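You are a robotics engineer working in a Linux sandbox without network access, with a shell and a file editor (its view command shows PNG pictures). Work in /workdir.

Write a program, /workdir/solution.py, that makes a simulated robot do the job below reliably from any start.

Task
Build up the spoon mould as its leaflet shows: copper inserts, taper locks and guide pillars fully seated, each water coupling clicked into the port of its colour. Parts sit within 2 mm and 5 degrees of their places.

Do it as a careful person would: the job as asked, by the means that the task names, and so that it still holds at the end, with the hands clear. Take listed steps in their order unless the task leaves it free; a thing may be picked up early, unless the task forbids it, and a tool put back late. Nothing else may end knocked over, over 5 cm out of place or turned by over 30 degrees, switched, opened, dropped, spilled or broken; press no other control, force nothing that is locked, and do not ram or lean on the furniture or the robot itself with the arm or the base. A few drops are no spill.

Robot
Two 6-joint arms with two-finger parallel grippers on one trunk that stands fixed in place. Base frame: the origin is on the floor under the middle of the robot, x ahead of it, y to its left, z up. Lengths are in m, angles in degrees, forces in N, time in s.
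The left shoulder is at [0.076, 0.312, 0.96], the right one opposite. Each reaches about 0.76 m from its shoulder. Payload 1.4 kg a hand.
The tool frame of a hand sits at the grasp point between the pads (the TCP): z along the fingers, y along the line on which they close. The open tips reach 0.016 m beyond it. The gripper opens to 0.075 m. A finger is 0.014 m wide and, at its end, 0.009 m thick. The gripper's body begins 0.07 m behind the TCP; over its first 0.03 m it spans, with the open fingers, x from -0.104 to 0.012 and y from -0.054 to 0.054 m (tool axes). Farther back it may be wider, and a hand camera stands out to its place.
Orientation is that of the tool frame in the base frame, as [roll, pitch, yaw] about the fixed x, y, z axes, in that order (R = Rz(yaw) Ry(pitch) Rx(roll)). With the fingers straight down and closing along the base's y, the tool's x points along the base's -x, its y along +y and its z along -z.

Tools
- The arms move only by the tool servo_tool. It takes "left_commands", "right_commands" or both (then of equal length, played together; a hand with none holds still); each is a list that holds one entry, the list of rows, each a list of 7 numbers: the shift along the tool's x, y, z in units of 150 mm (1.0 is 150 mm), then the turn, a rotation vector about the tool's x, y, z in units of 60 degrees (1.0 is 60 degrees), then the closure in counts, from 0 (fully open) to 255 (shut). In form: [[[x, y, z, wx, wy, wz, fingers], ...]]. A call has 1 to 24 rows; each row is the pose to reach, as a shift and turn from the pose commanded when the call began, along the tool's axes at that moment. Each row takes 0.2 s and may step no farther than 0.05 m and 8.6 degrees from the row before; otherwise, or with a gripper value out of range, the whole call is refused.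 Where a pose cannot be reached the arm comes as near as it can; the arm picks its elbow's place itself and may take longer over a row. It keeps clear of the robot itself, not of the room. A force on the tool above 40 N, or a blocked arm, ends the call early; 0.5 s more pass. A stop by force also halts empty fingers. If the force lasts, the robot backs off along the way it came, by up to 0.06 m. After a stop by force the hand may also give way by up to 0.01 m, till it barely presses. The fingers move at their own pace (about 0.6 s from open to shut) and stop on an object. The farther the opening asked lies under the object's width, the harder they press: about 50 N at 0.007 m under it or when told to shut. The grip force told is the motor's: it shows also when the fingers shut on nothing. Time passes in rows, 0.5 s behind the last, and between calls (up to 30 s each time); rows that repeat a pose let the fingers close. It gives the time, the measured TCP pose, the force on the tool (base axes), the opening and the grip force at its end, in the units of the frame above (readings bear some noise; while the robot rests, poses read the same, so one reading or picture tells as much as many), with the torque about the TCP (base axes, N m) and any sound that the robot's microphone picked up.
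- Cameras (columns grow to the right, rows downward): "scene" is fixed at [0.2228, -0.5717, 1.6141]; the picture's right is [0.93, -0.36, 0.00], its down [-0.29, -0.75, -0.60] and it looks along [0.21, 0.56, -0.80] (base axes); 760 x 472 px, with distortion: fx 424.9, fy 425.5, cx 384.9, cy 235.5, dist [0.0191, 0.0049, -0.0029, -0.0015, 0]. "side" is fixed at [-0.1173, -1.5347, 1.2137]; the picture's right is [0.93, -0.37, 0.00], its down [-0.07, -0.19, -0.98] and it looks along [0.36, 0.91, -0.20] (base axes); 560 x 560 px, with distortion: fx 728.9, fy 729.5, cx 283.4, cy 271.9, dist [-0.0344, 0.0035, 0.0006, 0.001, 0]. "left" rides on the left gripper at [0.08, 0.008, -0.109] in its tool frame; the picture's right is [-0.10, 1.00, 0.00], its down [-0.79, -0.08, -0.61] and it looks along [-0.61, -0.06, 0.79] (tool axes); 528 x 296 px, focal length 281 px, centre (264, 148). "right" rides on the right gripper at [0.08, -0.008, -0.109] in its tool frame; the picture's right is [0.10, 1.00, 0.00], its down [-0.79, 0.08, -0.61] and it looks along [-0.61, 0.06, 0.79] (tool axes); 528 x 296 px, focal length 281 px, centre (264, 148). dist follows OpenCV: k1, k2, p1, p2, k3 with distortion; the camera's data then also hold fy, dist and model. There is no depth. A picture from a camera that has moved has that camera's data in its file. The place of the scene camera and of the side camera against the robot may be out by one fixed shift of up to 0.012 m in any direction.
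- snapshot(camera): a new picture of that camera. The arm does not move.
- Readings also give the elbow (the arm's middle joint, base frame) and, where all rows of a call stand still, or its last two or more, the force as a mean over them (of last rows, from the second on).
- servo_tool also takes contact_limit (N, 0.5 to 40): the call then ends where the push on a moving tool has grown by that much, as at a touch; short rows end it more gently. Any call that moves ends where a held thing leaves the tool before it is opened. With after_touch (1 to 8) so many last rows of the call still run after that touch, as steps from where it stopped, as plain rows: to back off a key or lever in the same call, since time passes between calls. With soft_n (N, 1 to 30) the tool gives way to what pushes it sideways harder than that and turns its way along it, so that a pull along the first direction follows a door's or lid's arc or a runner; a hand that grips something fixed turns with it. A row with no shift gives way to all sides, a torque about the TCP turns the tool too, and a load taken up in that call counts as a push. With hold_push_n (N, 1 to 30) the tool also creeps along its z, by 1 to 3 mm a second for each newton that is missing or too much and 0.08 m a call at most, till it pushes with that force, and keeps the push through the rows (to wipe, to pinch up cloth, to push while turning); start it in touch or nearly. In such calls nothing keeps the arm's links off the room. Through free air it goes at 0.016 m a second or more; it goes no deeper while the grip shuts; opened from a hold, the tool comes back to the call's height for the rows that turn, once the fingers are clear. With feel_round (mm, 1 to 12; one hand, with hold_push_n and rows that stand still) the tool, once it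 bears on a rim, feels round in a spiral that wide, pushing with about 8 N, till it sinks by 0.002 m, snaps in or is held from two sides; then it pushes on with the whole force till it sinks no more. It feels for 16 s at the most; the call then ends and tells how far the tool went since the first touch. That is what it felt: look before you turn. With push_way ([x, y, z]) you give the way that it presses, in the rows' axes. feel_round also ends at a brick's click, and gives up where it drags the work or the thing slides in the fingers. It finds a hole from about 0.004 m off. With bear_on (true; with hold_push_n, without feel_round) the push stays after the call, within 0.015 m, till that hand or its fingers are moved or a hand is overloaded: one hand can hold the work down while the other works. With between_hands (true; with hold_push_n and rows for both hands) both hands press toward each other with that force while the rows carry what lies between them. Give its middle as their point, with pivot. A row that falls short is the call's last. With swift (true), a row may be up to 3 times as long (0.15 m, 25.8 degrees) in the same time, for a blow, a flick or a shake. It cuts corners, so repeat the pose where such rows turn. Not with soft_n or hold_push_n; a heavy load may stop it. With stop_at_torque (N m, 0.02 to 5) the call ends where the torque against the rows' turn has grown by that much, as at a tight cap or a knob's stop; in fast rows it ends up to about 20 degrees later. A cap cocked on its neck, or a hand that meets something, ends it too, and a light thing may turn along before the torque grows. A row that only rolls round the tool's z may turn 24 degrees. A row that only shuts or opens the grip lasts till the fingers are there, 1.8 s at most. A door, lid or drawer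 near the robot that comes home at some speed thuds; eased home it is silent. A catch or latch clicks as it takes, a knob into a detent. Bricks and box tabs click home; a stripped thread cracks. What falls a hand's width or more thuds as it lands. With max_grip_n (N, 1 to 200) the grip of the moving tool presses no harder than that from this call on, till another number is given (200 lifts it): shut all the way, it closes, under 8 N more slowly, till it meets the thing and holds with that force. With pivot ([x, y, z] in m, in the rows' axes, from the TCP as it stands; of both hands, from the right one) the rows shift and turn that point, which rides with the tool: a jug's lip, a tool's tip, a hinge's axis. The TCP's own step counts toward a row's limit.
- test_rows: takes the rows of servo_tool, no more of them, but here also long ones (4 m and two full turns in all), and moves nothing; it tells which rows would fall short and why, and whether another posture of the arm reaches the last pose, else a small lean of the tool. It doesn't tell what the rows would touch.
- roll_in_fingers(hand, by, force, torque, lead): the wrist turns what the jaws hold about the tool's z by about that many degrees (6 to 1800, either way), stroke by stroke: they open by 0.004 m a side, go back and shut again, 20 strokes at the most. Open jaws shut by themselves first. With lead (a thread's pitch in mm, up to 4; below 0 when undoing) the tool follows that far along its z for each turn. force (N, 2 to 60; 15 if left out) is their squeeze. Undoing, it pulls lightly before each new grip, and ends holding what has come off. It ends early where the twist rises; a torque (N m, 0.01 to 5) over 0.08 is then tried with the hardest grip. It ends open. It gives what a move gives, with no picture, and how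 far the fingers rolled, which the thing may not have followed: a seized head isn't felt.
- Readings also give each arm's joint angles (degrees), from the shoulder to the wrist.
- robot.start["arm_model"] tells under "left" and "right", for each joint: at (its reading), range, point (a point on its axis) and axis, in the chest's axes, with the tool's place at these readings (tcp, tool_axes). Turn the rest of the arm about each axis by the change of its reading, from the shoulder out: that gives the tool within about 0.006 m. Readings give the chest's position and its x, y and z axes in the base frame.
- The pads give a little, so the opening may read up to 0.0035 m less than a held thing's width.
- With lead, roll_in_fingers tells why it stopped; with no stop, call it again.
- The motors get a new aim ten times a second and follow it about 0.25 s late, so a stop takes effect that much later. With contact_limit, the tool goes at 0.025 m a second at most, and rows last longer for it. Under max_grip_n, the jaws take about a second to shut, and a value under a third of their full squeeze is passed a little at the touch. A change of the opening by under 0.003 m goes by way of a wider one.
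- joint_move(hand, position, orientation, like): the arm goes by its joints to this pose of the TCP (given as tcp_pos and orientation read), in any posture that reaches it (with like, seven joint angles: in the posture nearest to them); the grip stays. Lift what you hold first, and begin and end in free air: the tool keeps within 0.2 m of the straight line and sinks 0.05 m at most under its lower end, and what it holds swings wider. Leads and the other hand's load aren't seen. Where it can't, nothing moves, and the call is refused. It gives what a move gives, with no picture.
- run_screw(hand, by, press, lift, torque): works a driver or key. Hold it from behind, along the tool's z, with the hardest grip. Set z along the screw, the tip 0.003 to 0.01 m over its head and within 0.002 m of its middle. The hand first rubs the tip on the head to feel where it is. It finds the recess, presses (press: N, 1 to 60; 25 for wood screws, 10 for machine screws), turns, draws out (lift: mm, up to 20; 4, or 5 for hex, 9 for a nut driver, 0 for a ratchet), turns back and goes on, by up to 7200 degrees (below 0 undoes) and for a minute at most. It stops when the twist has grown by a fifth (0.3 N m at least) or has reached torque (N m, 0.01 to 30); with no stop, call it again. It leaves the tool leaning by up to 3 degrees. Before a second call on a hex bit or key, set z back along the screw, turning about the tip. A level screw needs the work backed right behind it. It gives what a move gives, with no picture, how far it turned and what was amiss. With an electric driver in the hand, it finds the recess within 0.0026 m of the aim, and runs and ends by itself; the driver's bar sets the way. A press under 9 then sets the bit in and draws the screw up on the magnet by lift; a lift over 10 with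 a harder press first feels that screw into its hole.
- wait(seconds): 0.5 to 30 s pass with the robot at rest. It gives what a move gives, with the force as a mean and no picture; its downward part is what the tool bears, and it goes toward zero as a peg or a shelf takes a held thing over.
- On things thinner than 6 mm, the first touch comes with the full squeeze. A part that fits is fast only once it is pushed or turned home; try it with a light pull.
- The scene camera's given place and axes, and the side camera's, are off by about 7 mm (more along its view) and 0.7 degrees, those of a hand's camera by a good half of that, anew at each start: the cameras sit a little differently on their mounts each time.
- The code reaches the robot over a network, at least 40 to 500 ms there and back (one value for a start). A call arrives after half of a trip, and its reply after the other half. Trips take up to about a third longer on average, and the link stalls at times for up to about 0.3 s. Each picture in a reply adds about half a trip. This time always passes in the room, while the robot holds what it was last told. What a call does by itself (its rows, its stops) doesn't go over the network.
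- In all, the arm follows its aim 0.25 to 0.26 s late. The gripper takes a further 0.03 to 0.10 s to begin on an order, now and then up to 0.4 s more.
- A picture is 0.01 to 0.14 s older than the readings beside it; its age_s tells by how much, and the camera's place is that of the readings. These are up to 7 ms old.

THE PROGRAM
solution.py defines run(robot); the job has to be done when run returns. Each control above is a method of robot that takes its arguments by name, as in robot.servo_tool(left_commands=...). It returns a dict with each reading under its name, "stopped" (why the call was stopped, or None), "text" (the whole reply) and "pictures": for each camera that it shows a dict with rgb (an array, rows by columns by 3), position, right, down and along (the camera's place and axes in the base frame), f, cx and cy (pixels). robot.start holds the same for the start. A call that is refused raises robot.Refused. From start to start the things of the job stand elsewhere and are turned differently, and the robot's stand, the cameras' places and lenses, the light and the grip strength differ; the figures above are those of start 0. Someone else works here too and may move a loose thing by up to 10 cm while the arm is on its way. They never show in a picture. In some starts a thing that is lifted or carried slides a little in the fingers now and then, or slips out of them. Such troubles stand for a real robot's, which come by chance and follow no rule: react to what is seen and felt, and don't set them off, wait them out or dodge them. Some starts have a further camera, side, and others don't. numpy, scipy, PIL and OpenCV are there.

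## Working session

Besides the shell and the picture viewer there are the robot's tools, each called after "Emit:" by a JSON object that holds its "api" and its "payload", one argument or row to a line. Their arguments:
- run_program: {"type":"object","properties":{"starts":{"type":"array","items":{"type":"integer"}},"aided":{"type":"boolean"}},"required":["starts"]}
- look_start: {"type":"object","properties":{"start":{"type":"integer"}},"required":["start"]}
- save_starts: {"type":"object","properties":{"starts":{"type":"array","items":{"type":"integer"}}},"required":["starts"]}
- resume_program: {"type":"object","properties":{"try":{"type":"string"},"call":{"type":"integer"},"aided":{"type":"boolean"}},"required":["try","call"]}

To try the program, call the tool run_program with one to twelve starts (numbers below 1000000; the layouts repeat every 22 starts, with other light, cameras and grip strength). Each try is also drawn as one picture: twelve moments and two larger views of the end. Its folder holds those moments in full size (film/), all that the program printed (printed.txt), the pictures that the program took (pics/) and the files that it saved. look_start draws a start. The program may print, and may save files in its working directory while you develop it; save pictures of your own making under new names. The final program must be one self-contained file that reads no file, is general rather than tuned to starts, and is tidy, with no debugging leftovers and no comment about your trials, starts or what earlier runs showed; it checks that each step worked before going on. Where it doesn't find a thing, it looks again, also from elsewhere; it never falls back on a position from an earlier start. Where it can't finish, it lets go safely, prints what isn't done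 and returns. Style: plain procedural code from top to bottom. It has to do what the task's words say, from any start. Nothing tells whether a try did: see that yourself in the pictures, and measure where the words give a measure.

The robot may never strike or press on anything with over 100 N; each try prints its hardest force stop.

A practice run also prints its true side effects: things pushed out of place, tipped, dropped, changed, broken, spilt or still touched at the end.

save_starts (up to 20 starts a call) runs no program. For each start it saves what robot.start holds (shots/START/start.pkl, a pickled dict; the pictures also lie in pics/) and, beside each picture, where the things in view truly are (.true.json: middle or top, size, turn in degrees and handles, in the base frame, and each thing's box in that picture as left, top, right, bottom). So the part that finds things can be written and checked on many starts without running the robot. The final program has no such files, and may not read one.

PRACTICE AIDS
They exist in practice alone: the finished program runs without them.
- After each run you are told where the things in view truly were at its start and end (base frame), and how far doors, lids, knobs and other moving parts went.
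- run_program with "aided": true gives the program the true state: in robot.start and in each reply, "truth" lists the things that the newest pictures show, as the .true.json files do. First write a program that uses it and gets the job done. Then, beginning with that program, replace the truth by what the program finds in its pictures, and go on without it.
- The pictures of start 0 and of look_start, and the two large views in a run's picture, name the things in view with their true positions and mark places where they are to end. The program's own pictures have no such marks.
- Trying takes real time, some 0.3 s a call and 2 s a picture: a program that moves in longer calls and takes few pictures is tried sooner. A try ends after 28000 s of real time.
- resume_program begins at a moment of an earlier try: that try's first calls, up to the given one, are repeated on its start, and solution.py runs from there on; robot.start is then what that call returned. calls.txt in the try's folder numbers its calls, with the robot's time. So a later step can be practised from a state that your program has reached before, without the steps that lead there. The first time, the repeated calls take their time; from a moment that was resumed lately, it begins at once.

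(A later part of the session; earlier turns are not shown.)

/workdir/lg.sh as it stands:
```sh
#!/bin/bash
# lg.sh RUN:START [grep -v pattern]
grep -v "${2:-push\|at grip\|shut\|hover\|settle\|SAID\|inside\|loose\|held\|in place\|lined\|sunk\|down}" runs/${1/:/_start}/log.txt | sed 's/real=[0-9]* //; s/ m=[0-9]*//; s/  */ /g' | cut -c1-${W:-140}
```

```bash
cd /workdir && ls && wc -l src/*.py && W=200 ./lg.sh 047:260 zzz | head -150
```

```text
__pycache__
bak
base.py
chk.py
core.py
cr.py
dev.py
e100.py
e101.py
e102.py
e103.py
e104.py
e105.py
e106.py
e107.py
e108.py
e110.py
e111.py
e112.py
e113.py
e114.py
e115.py
e116.py
e117.py
exp_off.py
ld.py
lg.sh
lst.py
mk.sh
mo.py
moulds.pkl
old
partfits.pkl
pics
runs
shots
solution.py
src
start0
sub.py
t10.py
t100.py
t101.py
t102.py
t103.py
t104.py
t105.py
t106.py
t107.py
t108.py
t11.py
t12.py
t13.py
t14.py
t15.py
t20.py
t21.py
t22.py
t23.py
t24.py
t25.py
t26.py
t27.py
t28.py
t29.py
t30.py
t31.py
t32.py
t33.py
t33b.py
t4.py
t40.py
t41.py
t42.py
t43.py
t44.py
t45.py
t46.py
t47.py
t48.py
t5.py
t50.py
t51.py
t52.py
t53.py
t54.py
t55.py
t56.py
t57.py
t58.py
t59.py
t6.py
t60.py
t61.py
t62.py
t63.py
t64.py
t65.py
t66.py
t67.py
t68.py
t69.py
t7.py
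t70.py
t71.py
t72.py
t73.py
t74.py
t75.py
t76.py
t77.py
t78.py
t79.py
t8.py
t80.py
t81.py
t82.py
t83.py
t84.py
t85.py
t86.py
t87.py
t88.py
t89.py
t9.py
t90.py
t91.py
t92.py
t93.py
t94.py
t95.py
v
   214 src/1_core.py
   179 src/2_move.py
   206 src/3_see.py
   150 src/4_mould.py
    84 src/5_parts.py
   196 src/6_room.py
   304 src/7_find.py
   322 src/8_plan.py
   242 src/9_look.py
   511 src/9_work.py
    61 src/9_zdev.py
  2469 total
leaflet (array([0. , 0.1, 0. ]), 197) mould [0.6 0.1 0.8] [9, 8] [t=116 cpu=48 v=17]
 stock insert fallen=False merit 0.91 views 5 colour 0.88 at [-90.6 230.3 -28. ] lean 0 [0.91, 0.73]
 claim insert merit 0.91 at [-90.6 230.3 -28. ] lean 0 [0.91, 0.73]
 stock insert fallen=False merit 0.89 views 2 colour 0.86 at [-165.4 -204.7 -27.8] lean 0 [0.89, 0.72]
 claim insert merit 0.89 at [-165.4 -204.7 -27.8] lean 0 [0.89, 0.72]
 stock insert fallen=False merit 0.89 views 5 colour 0.84 at [-154.4 -134.7 -28.1] lean 0 [0.89, 0.72]
 claim insert merit 0.89 at [-154.4 -134.7 -28.1] lean 0 [0.89, 0.72]
 stock insert fallen=False merit 0.88 views 5 colour 0.91 at [-154.7 -56.1 -28.3] lean 0 [0.88, 0.65]
 claim insert merit 0.88 at [-154.7 -56.1 -28.3] lean 0 [0.88, 0.65]
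 stock lock fallen=False merit 0.92 views 5 colour 0.63 at [215.7 251.9 -23. ] lean 0 [0.92]
 claim lock merit 0.92 at [215.7 251.9 -23. ] lean 0 [0.92]
 stock lock fallen=False merit 0.91 views 5 colour 0.73 at [-77.9 293.3 -22.1] lean 0 [0.91]
 claim lock merit 0.91 at [-77.9 293.3 -22.1] lean 0 [0.91]
 stock red fallen=False merit 0.81 views 7 colour 0.87 at [-98.4 131.4 -16.8] lean 0 [0.81]
 claim red merit 0.81 at [-98.4 131.4 -16.8] lean 0 [0.81]
 stock blue fallen=False merit 0.86 views 3 colour 0.57 at [-166.7 235.2 -17. ] lean 0 [0.86]
 claim blue merit 0.86 at [-166.7 235.2 -17. ] lean 0 [0.86]
 stock pillar fallen=False merit 0.88 views 8 colour 0.96 at [115.6 -43.1 -2.2] lean 0 [0.88, 0.59]
 claim pillar merit 0.88 at [115.6 -43.1 -2.2] lean 0 [0.88, 0.59]
 stock pillar fallen=False merit 0.83 views 8 colour 0.89 at [ 46.8 -187.7 -2.2] lean 0 [0.83, 0.54]
 claim pillar merit 0.83 at [ 46.8 -187.7 -2.2] lean 0 [0.83, 0.54]
 stock thick fallen=False merit 0.80 views 3 colour 0.78 at [ -85.7 -265.1 -1.9] lean 0 [0.8, 0.66]
 claim thick merit 0.80 at [ -85.7 -265.1 -1.9] lean 0 [0.8, 0.66]
 stock pillar fallen=False merit 0.48 views 8 colour 0.81 at [126.6 -55.3 -1.6] lean 0 [0.48, 0.44]
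 stock pillar fallen=True merit 0.44 views 5 colour 0.70 at [ 5. -374.2 31.7] lean 27 [0.44, 0.43]
 stock pillar fallen=True merit 0.41 views 5 colour 0.73 at [ 7.9 -346.9 41.4] lean 32 [0.41, 0.38]
 examine pillar merit 0.44 views 8 colour 0.91 at [140.2 -67.8 -10.5] lean 77 [0.41, 0.34]
 examine pillar merit 0.43 views 7 colour 0.71 at [ 6.1 -375.5 29.5] lean 153 [0.4, 0.38]
 stock pillar fallen=False merit 0.78 views 5 colour 0.76 at [ -48.5 -344.7 -1.8] lean 0 [0.78]
 claim pillar merit 0.78 at [ -48.5 -344.7 -1.8] lean 0 [0.78]
MOVE insert [-154.4 -134.7] -> [31. 47.] left 1.4 (0, (-90, 30.0, 24.3, 0), [0, 0], 0.0, 1.4) [t=238 cpu=230 v=23]
 loose 0.89 0.89 125 0.97 [ 0.4 -1.2 -0.7] [True]
 lined [0.2 0.2 3.1] [-0. -0.6 0.4 -0.1 -0. -0.2] [-1. 1. 1. -1. 1. -1.]
 lined [ 0.3 -1.5 1.1] [ 0.2 0. -0.3 0.1 0.2 -0. ] [-1. 1. 1. -1. 1. -1.]
 lined [-1.9 2.1 -3.6] [ 0. 0.1 0.4 -0. 0.1 -0.3] [-1. 1. 1. -1. 1. -1.]
 lined [ 1.7 -1.3 1.1] [ 0. -0. -0.2 -0.3 0.2 0.1] [-1. 1. 1. -1. 1. -1.]
 sunk [0.5 0.7 1.1] [-0. -0.4 0.6 -0.5 0.2 -0.1]
 at grip [0.5 0.7 1.1]
 shut 0.0613
 hover [ 6.3 -2.3 20.8] True [-0.1 0. -0. -1.5 1.5 -0.9]
 held 0.93 105 [ 0. -0.3 -0.1 -0.1 0. 0.5] 0.96 105 [-0. -0.9 -0.2 -0.1 0.1 0.5]
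 settle [1.3, 3.2, 1.0, 2.3, 1.4, 1.1, 0.5] down [-0.4 0.3 -1.8] lean 0.2 depth 6
 push 2 [ 0.2 -0.4 -1.4] [-12.4, 4.3, -2.1]
 held 0.88 82 [-0. -0.2 0. 0.3 0.1 -0.5] 0.85 81 [ 0.1 -2.3 -0. 0.2 0.1 -1.1]
 inside [-0.1 0.1 -6.4] True
 in place 0.92 98 rise -0.4 lean 0.7 [0. 0.2] [True]
MOVE insert [-165.4 -204.7] -> [ 31. -47.] left 1.8 (0, (90, 40.0, 24.3, 0), [0, 0], 0.0, 1.8) [t=301 cpu=235 v=27]
 loose 0.99 0.99 103 0.82 [ 1.5 1.3 -0. ] [False]
 lined [-0.6 -1.1 2.5] [ 0.2 -0.4 0.3 -0.3 0.2 0.1] [-1. 1. 1. -1. -1. -1.]
 lined [1.7 0.6 1.9] [-0.2 -0.3 0.2 -0.3 -0.3 -0.2] [-1. 1. 1. -1. -1. -1.]
 lined [ 0.7 -0.9 -3.4] [ 0.1 0.5 -0.1 -0.5 0.3 0. ] [-1. 1. 1. -1. -1. -1.]
 lined [-0.8 0.8 2. ] [ 0. -0.5 0.4 -0. 0.1 -0.1] [-1. 1. 1. -1. -1. -1.]
 sunk [-0.2 0.8 0.9] [-0. -0.2 0.1 0.3 0. -0.1]
 at grip [-0.5 1.2 0.6]
 shut 0.0614
 hover [ 4.8 0.3 18.8] True [-0.3 -0.2 -0. -1.2 1.2 -0.8]
 held 0.92 103 [-0. 0.2 0. 1.1 0. -0.3] 0.92 103 [ 0. 0.2 0. 1. 0. -0.1]
 settle [2.7, 1.1, 2.6, 1.9, 2.0, 1.5, 0.4] down [-0.4 0.5 -0.9] lean 0.4 depth 6
 push 2 [0.5 0.8 2.3] [2.4, -2.5, 2.8]
 push 5 [ 0.6 0.8 -2.2] [-2.6, 1.6, 4.0]
 held 0.85 82 [-0. 0. 0. -0.4 -0.1 0.5] 0.86 82 [-0. 0. 0. -0.4 -0.1 0.6]
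 inside [-0.3 0.3 -6.5] True
 in place 0.92 98 rise -0.2 lean 0.5 [ 0. -0.3] [True]
MOVE insert [-90.6 230.3] -> [-31. 47.] left 0.5 (0, (0, -10.0, 24.3, 0), [0, 0], 0.0, 0.5) [t=352 cpu=239 v=31]
 loose 0.94 0.94 117 0.99 [-0. 0.1 -0.3] [True]
 lined [ 1.4 2.7 -0.8] [-0.3 0.6 -1. 0.5 0.1 -0. ] [ 1. 1. 1. -1. -1. 1.]
 lined [2. 0.2 0.2] [ 0. 0.2 -0.6 0.1 0.2 0.1] [ 1. 1. 1. -1. -1. 1.]
 lined [-0.9 0.5 1.9] [ 0. -0.3 0.1 0.3 0.2 0.1] [ 1. 1. 1. -1. -1. 1.]
 sunk [-2. 0.2 0.1] [ 0.1 -0.4 0.9 -0.3 0.2 0.2]
 at grip [-2.1 0.4 0.2]
 shut 0.0376
 hover [ 7.3 -1. 16.9] True [ 0.4 0.3 0.2 -0.1 -1.3 -1.5]
 held 0.86 97 [ 0. 0.2 -0.1 -0.3 0.1 2.5] 0.83 97 [-0.1 0.9 -0.3 -0.4 0.2 2.7]
 settle [0.7, 0.6] down [-1. 1. -5.] lean 0.6 depth 13
 push 2 [-0.3 0.7 -1.2] [0.0, 0.0, -3.4]
 push 3 [-0.1 0.8 -1.2] [-1.9, 0.6, 3.2]
 held 0.79 78 [ 0. 0. -0.2 -0.2 -0. 0.4] 0.87 77 [-0.2 3.2 0.2 0.9 0.5 -2.4]
 inside [ 0.2 0.3 -13.6] True
 in place 0.88 196 rise -0.4 lean 0.3 [0.4 0. ] [True, True]
MOVE insert [-154.7 -56.1] -> [-31. -47.] left 0.4 (0, (0, 35.0, 24.3, 0), [0, 0], 0.0, 0.4) [t=400 cpu=243 v=36]
 loose 0.92 0.92 96 1.0 [-0.6 0.2 0.2] [True]
 lined [-0.4 -2.7 1.9] [ 0.4 -0.1 -0.2 0.1 0.2 0. ] [-1. 1. 1. -1. -1. 1.]
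 lined [ 0.2 -1.1 -2.1] [ 0.2 0.4 -0.2 -0.2 0.2 -0.1] [-1. 1. 1. -1. -1. 1.]
 lined [-0.5 0.6 1.1] [ 0. -0.2 -0.1 0.4 0. -0.1] [-1. 1. 1. -1. -1. 1.]
 sunk [-0.8 1.3 0.1] [-0. -0.1 -0.1 0.6 0. -0.1]
 at grip [-0.8 1.3 0.1]
 shut 0.0374
 hover [ 6.2 -4.1 23.4] True [-0.4 -0.1 0.1 -0.7 0.8 -0.7]
 held 0.87 92 [-0.1 -0.3 0.1 -0.6 0. 0.8] 0.82 91 [ 0.2 -0.7 0.5 -0.9 -0.3 1.5]
 settle [2.0, 0.8, 0.4] down [-0.1 0.2 -1.7] lean 0.4 depth 13
 push 2 [ 0.8 -1. -0.8] [6.8, -2.2, -1.5]
 push 3 [ 1.4 -0.9 0.9] [12.3, -5.6, 1.4]
 push 7 [ 0.9 -0.6 -0.9] [3.3, -2.1, 4.2]
 held 0.66 73 [ 0.1 -0.6 -0. 2.4 -0.2 -2.2] 0.74 73 [ 0.5 -1.6 0.1 1.5 -0.3 -0.9]
 inside [ 0.5 2.4 -12.7] True
 in place 0.82 95 rise -0.2 lean 0.8 [0.2 0. ] [True]
MOVE lock [-77.9 293.3] -> [72. 0.] left 1.3 (0, (0, 40.0, 18.5, 0), [0, 0], 0.0, 1.3) [t=443 cpu=248 v=40]
 loose 0.99 1.0 84 0.87 [-0.9 0.2 0.2] [True]
 lined [ 1.5 -0.6 1.5] [ 0.1 -0.1 -0.3 0.2 0.1 -0. ] [-1. 1. 1. -1. 1. -1.]
 lined [ 1.5 -1.2 -0.9] [ 0.1 0.4 -0.4 0. -0.2 0. ] [-1. 1. 1. -1. 1. -1.]
 lined [-0.3 -0.2 -1.9] [ 0.1 0.3 -0.1 -0. 0.2 0. ] [-1. 1. 1. -1. 1. -1.]
 sunk [-1.1 0.4 -1.2] [ 0.1 0.1 -0.3 0.6 0.4 -0. ]
 at grip [-1.2 0.4 -1.3]
 shut 0.0257
 hover [ 5.3 -5. 21.3] True [-0.4 -0.2 0.1 -0.9 1.3 -0.8]
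 held 0.91 53 [ 0. -0.1 -0. -0.2 0.1 0.9] 0.87 55 [ 0.3 -6.6 -0.2 0.6 0.1 0.1]
 settle [4.4, 0.9, 4.0, 3.2, 2.5, 1.5, 0.6] down [-0.4 0.1 -3.9] lean 0.6 depth 9
 push 2 [ 0.5 -1.6 -0.8] [5.1, -2.6, 0.9]
 held 0.63 29 [ 0. 0. -0. -1.4 -0.1 1.7] 0.7 27 [ 0.3 -14.5 -0.2 0.2 0.1 0.3]
 inside [ 2.7 -0.5 -10. ] True
 in place 0.94 54 rise 0.5 lean 0.1 [-0.1 -0.1] [True]
MOVE lock [215.7 251.9] -> [-72. 0.] left 13.8 (0, (0, 62.5, 33, 2.5), [0, 0], 12.7, 1.1) [t=487 cpu=252 v=44]
 loose 0.85 0.89 27 0.52 [ 0.1 -2. -0. ] [False]
 lined [1.6 6.4 4.9] [-0.5 -0.6 0.6 -0.8 -0.1 0.1] [ 1. 1. -1. -1. -1. 1.]
 lined [ 4.2 -0.4 5.3] [ 0. 0.2 -0.6 -1.1 -0.1 0. ] [ 1. 1. -1. -1. -1. 1.]
 lined [ 0.3 -1.4 -0.3] [ 0. 0.5 -1. 0.6 -0.2 0.1] [ 1. 1. -1. -1. -1. 1.]
 sunk [-3.4 -2.1 -4.9] [ 0.1 0.1 -0. 1.1 -0.3 0.2]
 at grip [-3.9 -2. -6.8]
 lined [4.2 1.1 7.8] [-0. -0.3 -0.2 -1.1 0.2 -0. ] [ 1. 1. -1. -1. -1. 1.]
 lined [-1.5 0. -0.1] [-0.1 -0.4 0.5 0.3 -0.2 0.1] [ 1. 1. -1. -1. -1. 1.]
 sunk [-0.6 -0.1 -0.8] [-0.1 -0. 0.2 -0.1 -0.4 0.1]
 at grip [-0.4 -0. -1.4]
 shut 0.0255
 hover [ 6.5 -1.5 15. ] True [ 0.1 -0.2 0.4 -1.1 0.1 -1.2]
 held 0.9 70 [-0.1 0. 0.2 -3.1 0.1 1. ] 0.9 71 [-0.2 -2.5 0.3 -3.2 0.1 0.5]
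 settle [8.1, 1.7, 5.2, 0.8] down [-0. 0.8 -2.3] lean 1.1 depth 12
 push 2 [ 2.8 -2.1 2.1] [1.9, -0.6, 4.7]
 push 3 [ 1.3 -1.5 2.8] [-3.8, 2.4, 6.8]
 push 7 [-0.1 -1.9 0.6] [-2.6, 1.2, 8.7]
 held 0.8 45 [-0. 0. 0.1 -1.5 -0.2 1.4] 0.91 45 [-0.2 4.3 0.5 -1.1 -0.2 1.3]
 inside [ 2.1 -3.2 -8.8] False
 in place 0.82 39 rise 4.1 lean 0.0 [0.1 0.1] [True]
 in place 0.66 95 rise 4.2 lean 0.1 [0.2 0. ] [True, True]
 in place 0.49 152 rise 4.3 lean 0.1 [ 0.3 -0.1] [True, True, True]
 in place 0.51 207 rise 4.8 lean 0.3 [ 0.6 -0.4] [True, True, True, True]
 in place 0.87 55 rise 5.7 lean 0.1 [0.2 0.1] [True]
 in place 0.61 110 rise 5.5 lean 0.2 [ 0.3 -0.1] [True, True]
 push 5.0 [-0.5 -0.8 -0.8] [4.8, -3.4, 11.4]
 push 10 [-0.8 -1.2 -2.4] [6.5, -4.1, 16.3]
 in place 0.94 112 rise 0.6 lean 0.1 [-0.1 -0.2] [True, True]
MOVE red [-98.4 131.4] -> [ 24. 147.8] left 2.5 (0, (0, 25.0, 29, 0), [0, 0], 2.2, 0.2) [t=594 cpu=261 v=56]
 loose 0.89 0.89 99 0.47 [0. 0.1 0.3] [True]
 lined [ 1.7 -1.7 -0.4] [ 0.2 0.1 0.1 -0.7 0.2 0.4] [ 1. 1. 1. -1. 1. 1.]
 lined [-1.2 -0. 2.5] [ 0. -0.6 0.4 0.1 0. 0.2] [ 1. 1. 1. -1. 1. 1.]
 lined [ 2. 0.6 -1.2] [-0.2 0.5 -0.5 -0. 0. 0.1] [ 1. 1. 1. -1. 1. 1.]
 lined [-1.1 1.1 -1.4] [-0.1 -0.1 0.6 -0.6 -0. 0.2] [ 1. 1. 1. -1. 1. 1.]
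 sunk [-0.6 0.7 -0.7] [-0.1 0.2 -0.2 0.4 -0. 0.4]
 at grip [-0.3 0.4 -0.6]
 shut 0.0183
 hover [ 4.4 -0.9 16.8] True [ 0. 0.1 -0.1 -0.1 0.8 0.2]
```

```bash
cd /workdir && W=220 ./lg.sh 047:260 zzz | tail -n +151 | grep -v "^ lined\|^ stock" | head -170
```

```text
 held 0.83 81 [ 0.1 -0. -0. 2.9 0.2 2. ] 0.82 77 [ 0.2 -1.8 -0.1 1.5 0. 3.8]
 settle [2.3, 1.7, 3.5, 0.7] down [-0.7 0.6 -1.6] lean 0.4 depth 14
 push 2 [-0. 0.6 4.1] [-2.6, 0.6, 6.0]
 push 5 [-0.4 0.5 -0.6] [-1.9, 0.7, 7.6]
 push 8 [-0.6 -0.3 2. ] [-2.2, 0.7, 11.2]
 SAID 633.9 heard: snap
 push 13 [-1.3 -0.2 -3.4] [0.4, 0.5, 16.2]
 in place 0.8 158 rise -0.6 lean 0.2 [ 0.2 -0.1] [True, True]
MOVE blue [-166.7 235.2] -> [-24. 147.8] left 1.7 (0, (0, 0.0, 23.5, 0), [0, 0], 0.0, 1.7) [t=643 cpu=264 v=60]
 loose 0.91 0.85 66 0.53 [0.1 0.2 1.4] [False]
 sunk [-0.2 -0.3 0.1] [ 0.2 -0.2 0.2 -0.2 0.2 0.1]
 at grip [-0.1 -0.3 0.1]
 shut 0.0183
 hover [ 2.3 0.9 14.7] True [ 0.1 0.1 -0.1 -0.7 -1. -0.4]
 held 0.8 44 [ 0.1 -0.1 -0. 0.6 0.4 -1.4] 0.67 43 [ 0.3 -0.6 -0. -4.5 0. 5. ]
 settle [5.2, 3.1, 2.0, 1.9, 2.3, 2.7, 1.2, 2.5, 2.2, 2.2, 4.4] down [-3.1 0.3 0.1] lean 0.6 depth 14
 push 2 [-0.4 -0.9 1.4] [-7.0, 0.5, 4.8]
 SAID 693.1 heard: snap
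 push 8 [-0.6 -1.4 0.4] [0.5, 1.1, 11.5]
 in place 0.84 142 rise 0.8 lean 0.2 [0.2 0.1] [True, True]
MOVE pillar [115.6 -43.1] -> [ 66. 102.] left 3.7 (0, (0, 50.0, 64, 0), [0, 0], 3.0, 0.8) [t=704 cpu=269 v=64]
 loose 0.89 0.89 48 1.0 [ 0. -0.5 -0.3] [True]
 sunk [ 1.5 -5.6 24.1] [ 0.3 -2.9 1.5 -0.7 -0. 0.1]
 at grip [ 0.7 -5.3 24.4]
Trying again: the fingers did not get to the part
MOVE pillar [ 46.8 -187.8] -> [ 66. 102.] left 5.1 (0, (0, 65.0, 54, 0), [0, 0], 3.7, 1.4) [t=728 cpu=271 v=65]
 loose 0.82 0.8 39 1.0 [ 1.6 1.9 -0.9] [False]
 sunk [-0.1 -0.2 0.6] [ 0. 0. -0.3 0.3 0. -0.2]
 at grip [-1.4 1.4 -3. ]
 sunk [-1.5 1.8 -3.4] [-0.1 -0. 0.3 0.5 -0.2 -0.1]
 at grip [-1.6 1.9 -3.5]
 sunk [ 0.4 2.4 -3.5] [-0.2 0. 0.7 -0.6 -0.2 0.2]
 at grip [ 0.3 2.5 -3.6]
 sunk [-2.3 1. -6.6] [ 0.1 0.4 0.1 0.4 -0.1 -0. ]
 at grip [-1.5 0.1 -5.1]
Trying again: the fingers did not get to the part
MOVE pillar [ -48.5 -344.7] -> [-190. -245.] right 4.3 (1, (0, 5.0, 45, 0), [0, 0], 0.0, 4.3) [t=777 cpu=285 v=66]
 loose 0.86 0.87 89 0.41 [ 0.7 -0.4 -0.2] [False]
 sunk [2.1 0.5 5. ] [ 0.1 -0.3 -0.6 0.4 -0. -0.3]
 at grip [ 0.8 0.6 -0.5]
 shut 0.0151
 hover [ 8.9 4.4 16.7] True [ 0.5 0.1 -0. 0.5 0.4 -1.3]
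 held 0.91 56 [ 0.1 0. -0. -0.4 0.1 0.6] 0.94 54 [ 0.3 1.8 -0. -2.5 0.3 3.3]
 down [ 1.3 1.9 -1.4] 0.3366805975334974 0.0
 down [ 1.3 1.9 -1.4]
 loose 0.8 0.8 87 0.35 [ 0.7 0.1 -0.5] [True]
MOVE pillar [-188.1 -242.9] -> [ 66. 102.] left 0.3 (0, (0, 30.0, 45, 0), [0, 0], 0.0, 0.3) [t=825 cpu=290 v=69]
 loose 0.78 0.82 86 0.67 [2.8 0.3 0.1] [False]
 sunk [ 0.5 -2.2 3.4] [ 0.1 -0.1 -0.4 0. -0.1 -0.3]
 at grip [-0.1 -1.2 -0.3]
 shut 0.0149
 hover [ 7.5 2.2 21.2] True [-0.1 -0.2 0.1 -0.3 -0.4 -0.6]
 held 0.91 72 [-0. 0.2 0. 0.8 -0.1 0.8] 0.94 74 [-0.2 2.4 0.1 -0.2 -0.2 2. ]
 settle [4.4, 0.5] down [-0.4 0.5 -1.2] lean 1.2 depth 26
 push 2 [ 2.2 1.2 -5.3] [8.4, -3.1, -1.6]
 push 3 [ 2. 1.5 -1.8] [5.2, -1.2, 6.9]
 held 0.91 35 [ 0. 0. -0. -0.2 0.1 -0.2] 0.91 35 [ 0. 0.1 -0. -0.2 0.1 -0.1]
 inside [ 1.1 -0.2 -26.5] True
 in place 0.94 149 rise -0.1 lean 0.0 [ 0.1 -0. ] [True, True]
MOVE pillar [ 46.8 -187.8] -> [ 66. -102.] right 1.6 (0, (0, 45.0, 45, 0), [0, 0], 0.0, 0.6) [t=882 cpu=295 v=74]
 loose 0.95 0.94 55 1.0 [-0.3 0. 0.3] [True]
 sunk [-0.5 -0.8 -0.4] [-0.1 0.1 -0.1 0.3 0.1 0.3]
 at grip [-0.8 -0.9 -2.2]
 sunk [1.6 1.6 3.4] [ 0.2 -0.3 -0. -0.3 0.2 0.5]
 at grip [ 1.3 1.6 -0.5]
 shut 0.0148
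 hover [ 1.9 2.4 17.6] True [ 0.2 -0. -0. 0.3 -1.3 -0.7]
 held 0.98 77 [-0.2 0.1 0.2 -0.4 0.2 1.2] 0.98 77 [-0.3 1.3 0.3 -0.9 0.1 1.8]
 settle [2.9, 0.8, 2.2, 1.0, 0.7] down [-0.4 -0.9 0.3] lean 0.5 depth 26
 push 2 [ 0.8 1.6 -1.2] [0.0, 0.0, 1.9]
 push 3 [ 0.9 1.3 -0.8] [-2.0, -1.0, 4.9]
 held 0.97 41 [-0. -0. 0. -0.5 0.1 0.5] 0.98 41 [ 0.1 -2.7 -0.1 -0.3 0.1 0.1]
 inside [ 1.4 0.3 -26.2] True
 in place 0.81 75 rise -0.3 lean 0.3 [-0. 0.5] [True]
MOVE pillar [115.6 -43.6] -> [-66. 102.] left 6.6 (0, (0, 50.0, 54, 0), [0, 0], 4.8, 0.8) [t=948 cpu=302 v=78]
 loose 1.0 1.0 41 1.0 [ 1.7 2.2 -0.3] [False]
 sunk [ 7.4 -3.6 21.3] [-0. -1.3 -0.5 -0.9 0.1 0.2]
 at grip [ 9.3 -4.6 26.3]
Trying again: the fingers did not get to the part
MOVE pillar [115.6 -43.6] -> [115.6 21.4] left -4.9 ('shove', array([ -85.7, -265.1]), 50, -15, 5, 7.2, 1.0) [t=980 cpu=314 v=79]
 loose 0.91 0.9 75 0.83 [3.3 0.5 0.2] [False]
 sunk [-0.6 3. -2.8] [-0.1 -0.4 1.3 -0.6 0.1 0.2]
 at grip [-0.6 3. -2.8]
 sunk [ 0.5 -1.5 6.2] [ 0. -0.3 -0.6 0.6 -0. 0.3]
 at grip [ 0. -0.4 -5.7]
 sunk [-0.3 2.5 -2. ] [-0.1 -0.4 1.2 -0.7 0.1 0.1]
 at grip [-0.3 2.5 -2. ]
 shut 0.0191
 behind [3.8 1.3 0.3] [ 25. 70.2 44. 5.2 76.5 -10. ]
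 shoved [ 2.1 67.9 0.2] [ 0. 73. 0.] [15.2, -6.4, -3.6]
MOVE thick [ -85.7 -265.1] -> [-190. -315.] left 5.0 (1, 'held', [0, 0], 0.0, 4.0) [t=1051 cpu=326 v=81]
 hover [ 2. -7.2 18.6] False [ 0. 0. 0. -0.7 -0. -0.6]
 held 0.81 79 [ 0.3 0. -0.4 -0.1 -0.7 2.3] 0.84 78 [ 1. -2.8 -1.2 1.1 0.1 1.1]
 down [ 1.8 -2.9 1.9] 0.7403306708277989 8.537736462515939e-07
 down [ 1.7 -2.5 1.2]
 loose 0.59 0.91 46 0.98 [-2.8 1.4 -2.4] [False]
 examine pillar merit 0.76 views 3 colour 0.86 at [133. 62.1 -29.8] lean 95 [0.76, 0.72]
 claim pillar merit 0.76 at [133. 62.1 -29.8] lean 95 [0.76, 0.72]
MOVE pillar [134.9 24.2] -> [134.9 89.2] left -6.0 ('shove', array([-191. , -316.1]), 50, 0, 0, 7.5, 0.0) [t=1124 cpu=381 v=87]
 loose 0.82 0.81 68 0.97 [0.5 1.3 2.1] [False]
 sunk [0.2 2.2 0.1] [-0.1 -0.4 0.7 -0.2 -0. 0.2]
 at grip [0.6 2.2 0.4]
 sunk [-1.4 -1.5 2.4] [ 0.1 -0.4 0.6 -0.7 -0.2 0.4]
 at grip [-1.3 -1.3 -0.7]
 shut 0.0191
 behind [ 0.8 4.7 -4.3] [21.8 68.5 46.1 10.1 93.6 2.1]
 shoved [ 0.2 67.7 -2.8] [ 0. 73. 0.] [15.7, -4.7, -4.4]
MOVE thick [-191. -316.1] -> [-190. -315.] left 5.0 (1, 'held', [0, 0], 0.0, 4.0) [t=1212 cpu=390 v=89]
 hover [ 2.2 -5.9 20.1] False [ 0. 0. 0. -0.7 -0. -0.6]
 held 0.92 77 [ 0. 0. -0.1 3.3 0. 2.2] 0.91 77 [ 0.2 -1.8 -0.2 3.9 0.2 1.6]
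 down [ 0.5 -3. 1.9] 0.7333378324833963 0.0
 down [ 0.1 -1.9 -0.8]
 loose 0.84 0.77 41 1.0 [-0.8 0.4 -1.8] [False]
 examine pillar merit 0.71 views 3 colour 0.86 at [133.7 120.8 -29. ] lean 85 [0.71, 0.71]
 claim pillar merit 0.71 at [133.7 120.8 -29. ] lean 85 [0.71, 0.71]
MOVE pillar [135.7 158.6] -> [135.7 193.6] left -7.1 ('shove', array([-190.7, -316.5]), 50, 15, 0, 7.1, 0.0) [t=1280 cpu=456 v=95]
 loose 0.86 0.88 47 0.98 [2.1 1.9 0.6] [False]
 sunk [0.8 0.6 0.5] [-0.1 -0.2 0.4 -0.3 -0. 0.1]
 at grip [1. 0.4 0.5]
 shut 0.0189
 behind [ 0.7 0.4 -0.7] [ 20. 64.5 52.8 9.4 106.8 14.4]
 shoved [-0.1 38.3 -4.6] [ 0. 43. 0.] [14.5, -5.8, -4.6]
MOVE thick [-190.7 -316.5] -> [-190. -315.] left 5.0 (1, 'held', [0, 0], 0.0, 4.0) [t=1347 cpu=467 v=97]
 hover [ 2.9 -9.9 22.3] False [ 0. 0. 0. -0.7 -0. -0.5]
 held 0.79 78 [ 0.3 -0. -0.4 1.1 -0.4 -1.2] 0.89 74 [ 0.6 2.5 -0.8 0.3 -0.1 0. ]
 down [ 1.9 -5.8 7.4] 1.2772644447640458 0.0
 down [ 1.1 -3.8 1. ]
 loose 0.92 0.89 40 0.94 [-0.6 0.5 -1.8] [False]
 examine pillar merit 0.78 views 4 colour 0.89 at [133.6 146.8 -29.6] lean 94 [0.76, 0.65]
 claim pillar merit 0.78 at [133.6 146.8 -29.6] lean 94 [0.76, 0.65]
MOVE pillar [131.9 109. ] -> [131.9 174. ] left -2.1 ('shove', array([-189.5, -318.4]), 50, -30, 0, 2.1, 0.0) [t=1422 cpu=529 v=103]
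 loose 0.89 0.87 46 0.95 [1.2 0.6 0.9] [False]
 sunk [1.6 0.4 3.5] [-0.1 -0.3 -0.2 0.4 0.2 0.2]
 at grip [ 1.5 1.1 -0.8]
 shut 0.0191
 behind [ 2.8 3.7 -0.2] [ 8.9 64.5 52.5 11.2 66.6 -21.6]
 shoved [-3.5 67.2 -7.1] [ 0. 73. 0.] [15.3, -1.9, -5.5]
MOVE thick [-189.5 -318.4] -> [-190. -315.] left 5.0 (1, 'held', [0, 0], 0.0, 4.0) [t=1496 cpu=540 v=105]
 hover [ 1.9 -7.4 19.2] False [ 0. 0. 0. -0.7 -0. -0.6]
 held 0.91 77 [ 0.2 -0.1 -0.2 -0.9 -0.2 -1. ] 0.86 78 [ 0.4 1.7 -0.4 -2. -0. 0.6]
 down [ 0.3 -3.9 3.6] 0.9223135586177887 0.0
 down [ 0.2 -3.3 0.7]
 loose 0.86 0.85 43 0.98 [-0.9 0.2 -1.8] [False]
 examine pillar merit 0.60 views 4 colour 0.88 at [131.3 206.2 -29.6] lean 84 [0.59, 0.58]
 examine pillar merit 0.56 views 3 colour 0.56 at [40.8 66.1 49.7] lean 0 [0.43]
 examine pillar merit 0.57 views 4 colour 0.83 at [ 9.4 6.8 16.6] lean 91 [0.56, 0.45]
 claim pillar merit 0.60 at [131.3 206.2 -29.6] lean 84 [0.59, 0.58]
MOVE pillar [124.3 243.4] -> [106.8 213.1] left -8.0 ('shove', array([-190.7, -318.1]), 50, -15, 0, 8.0, 0.0) [t=1660 cpu=739 v=117]
 loose 0.85 0.88 68 0.96 [1.2 1.8 1.5] [False]
 sunk [0.8 0.8 0.9] [-0.1 -0.2 0.1 0.1 -0.1 0.2]
 at grip [0.9 0.9 0.9]
 shut 0.0187
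 behind [1.2 1.5 0.7] [ -2.7 61.5 59.4 5.4 73. -15. ]
 shoved [-18.9 -35.7 -1.3] [-21.5 -37.2 0. ] [13.8, 1.5, -4.4]
MOVE thick [-190.7 -318.1] -> [-190. -315.] left 5.0 (1, 'held', [0, 0], 0.0, 4.0) [t=1725 cpu=751 v=119]
 hover [ 3.9 -7.9 19.4] False [ 0. 0. 0. -0.7 -0. -0.6]
 held 0.84 77 [ 0.2 0. -0.2 2.2 -0.2 2. ] 0.87 75 [ 0.6 -3.5 -0.6 3.7 0.1 0.3]
 down [-0. 0.4 -1.6] 0.17895761019663217 8.537736462515939e-07
 down [-0. 0.4 -1.6]
 loose 0.58 0.85 39 0.97 [-4.9 5.4 -0.3] [False]
 examine pillar merit 0.87 views 4 colour 0.88 at [105.5 202. -29.2] lean 95 [0.7, 0.58]
 claim pillar merit 0.87 at [105.5 202. -29.2] lean 95 [0.7, 0.58]
MOVE pillar [108.8 164.2] -> [108.8 229.2] left -8.2 ('shove', array([-194.9, -309.2]), 60, -45, 0, 8.2, 0.0) [t=1793 cpu=821 v=125]
 loose 0.88 0.87 44 0.98 [1.7 0.5 0.4] [False]
 sunk [-1. 1. -3.8] [ 0.1 0.3 0.1 -0. 0.1 0. ]
 at grip [-1. 1. -3.8]
 sunk [-2.4 1.4 1.5] [ 0.1 -0.8 1.1 -0.3 -0.1 0.4]
 at grip [-2.2 1.4 -0.1]
 sunk [ 1.4 -0.4 -2.3] [-0.2 0.5 -0.8 0.6 -0.2 0.2]
 at grip [ 1.6 -0.7 -2. ]
```

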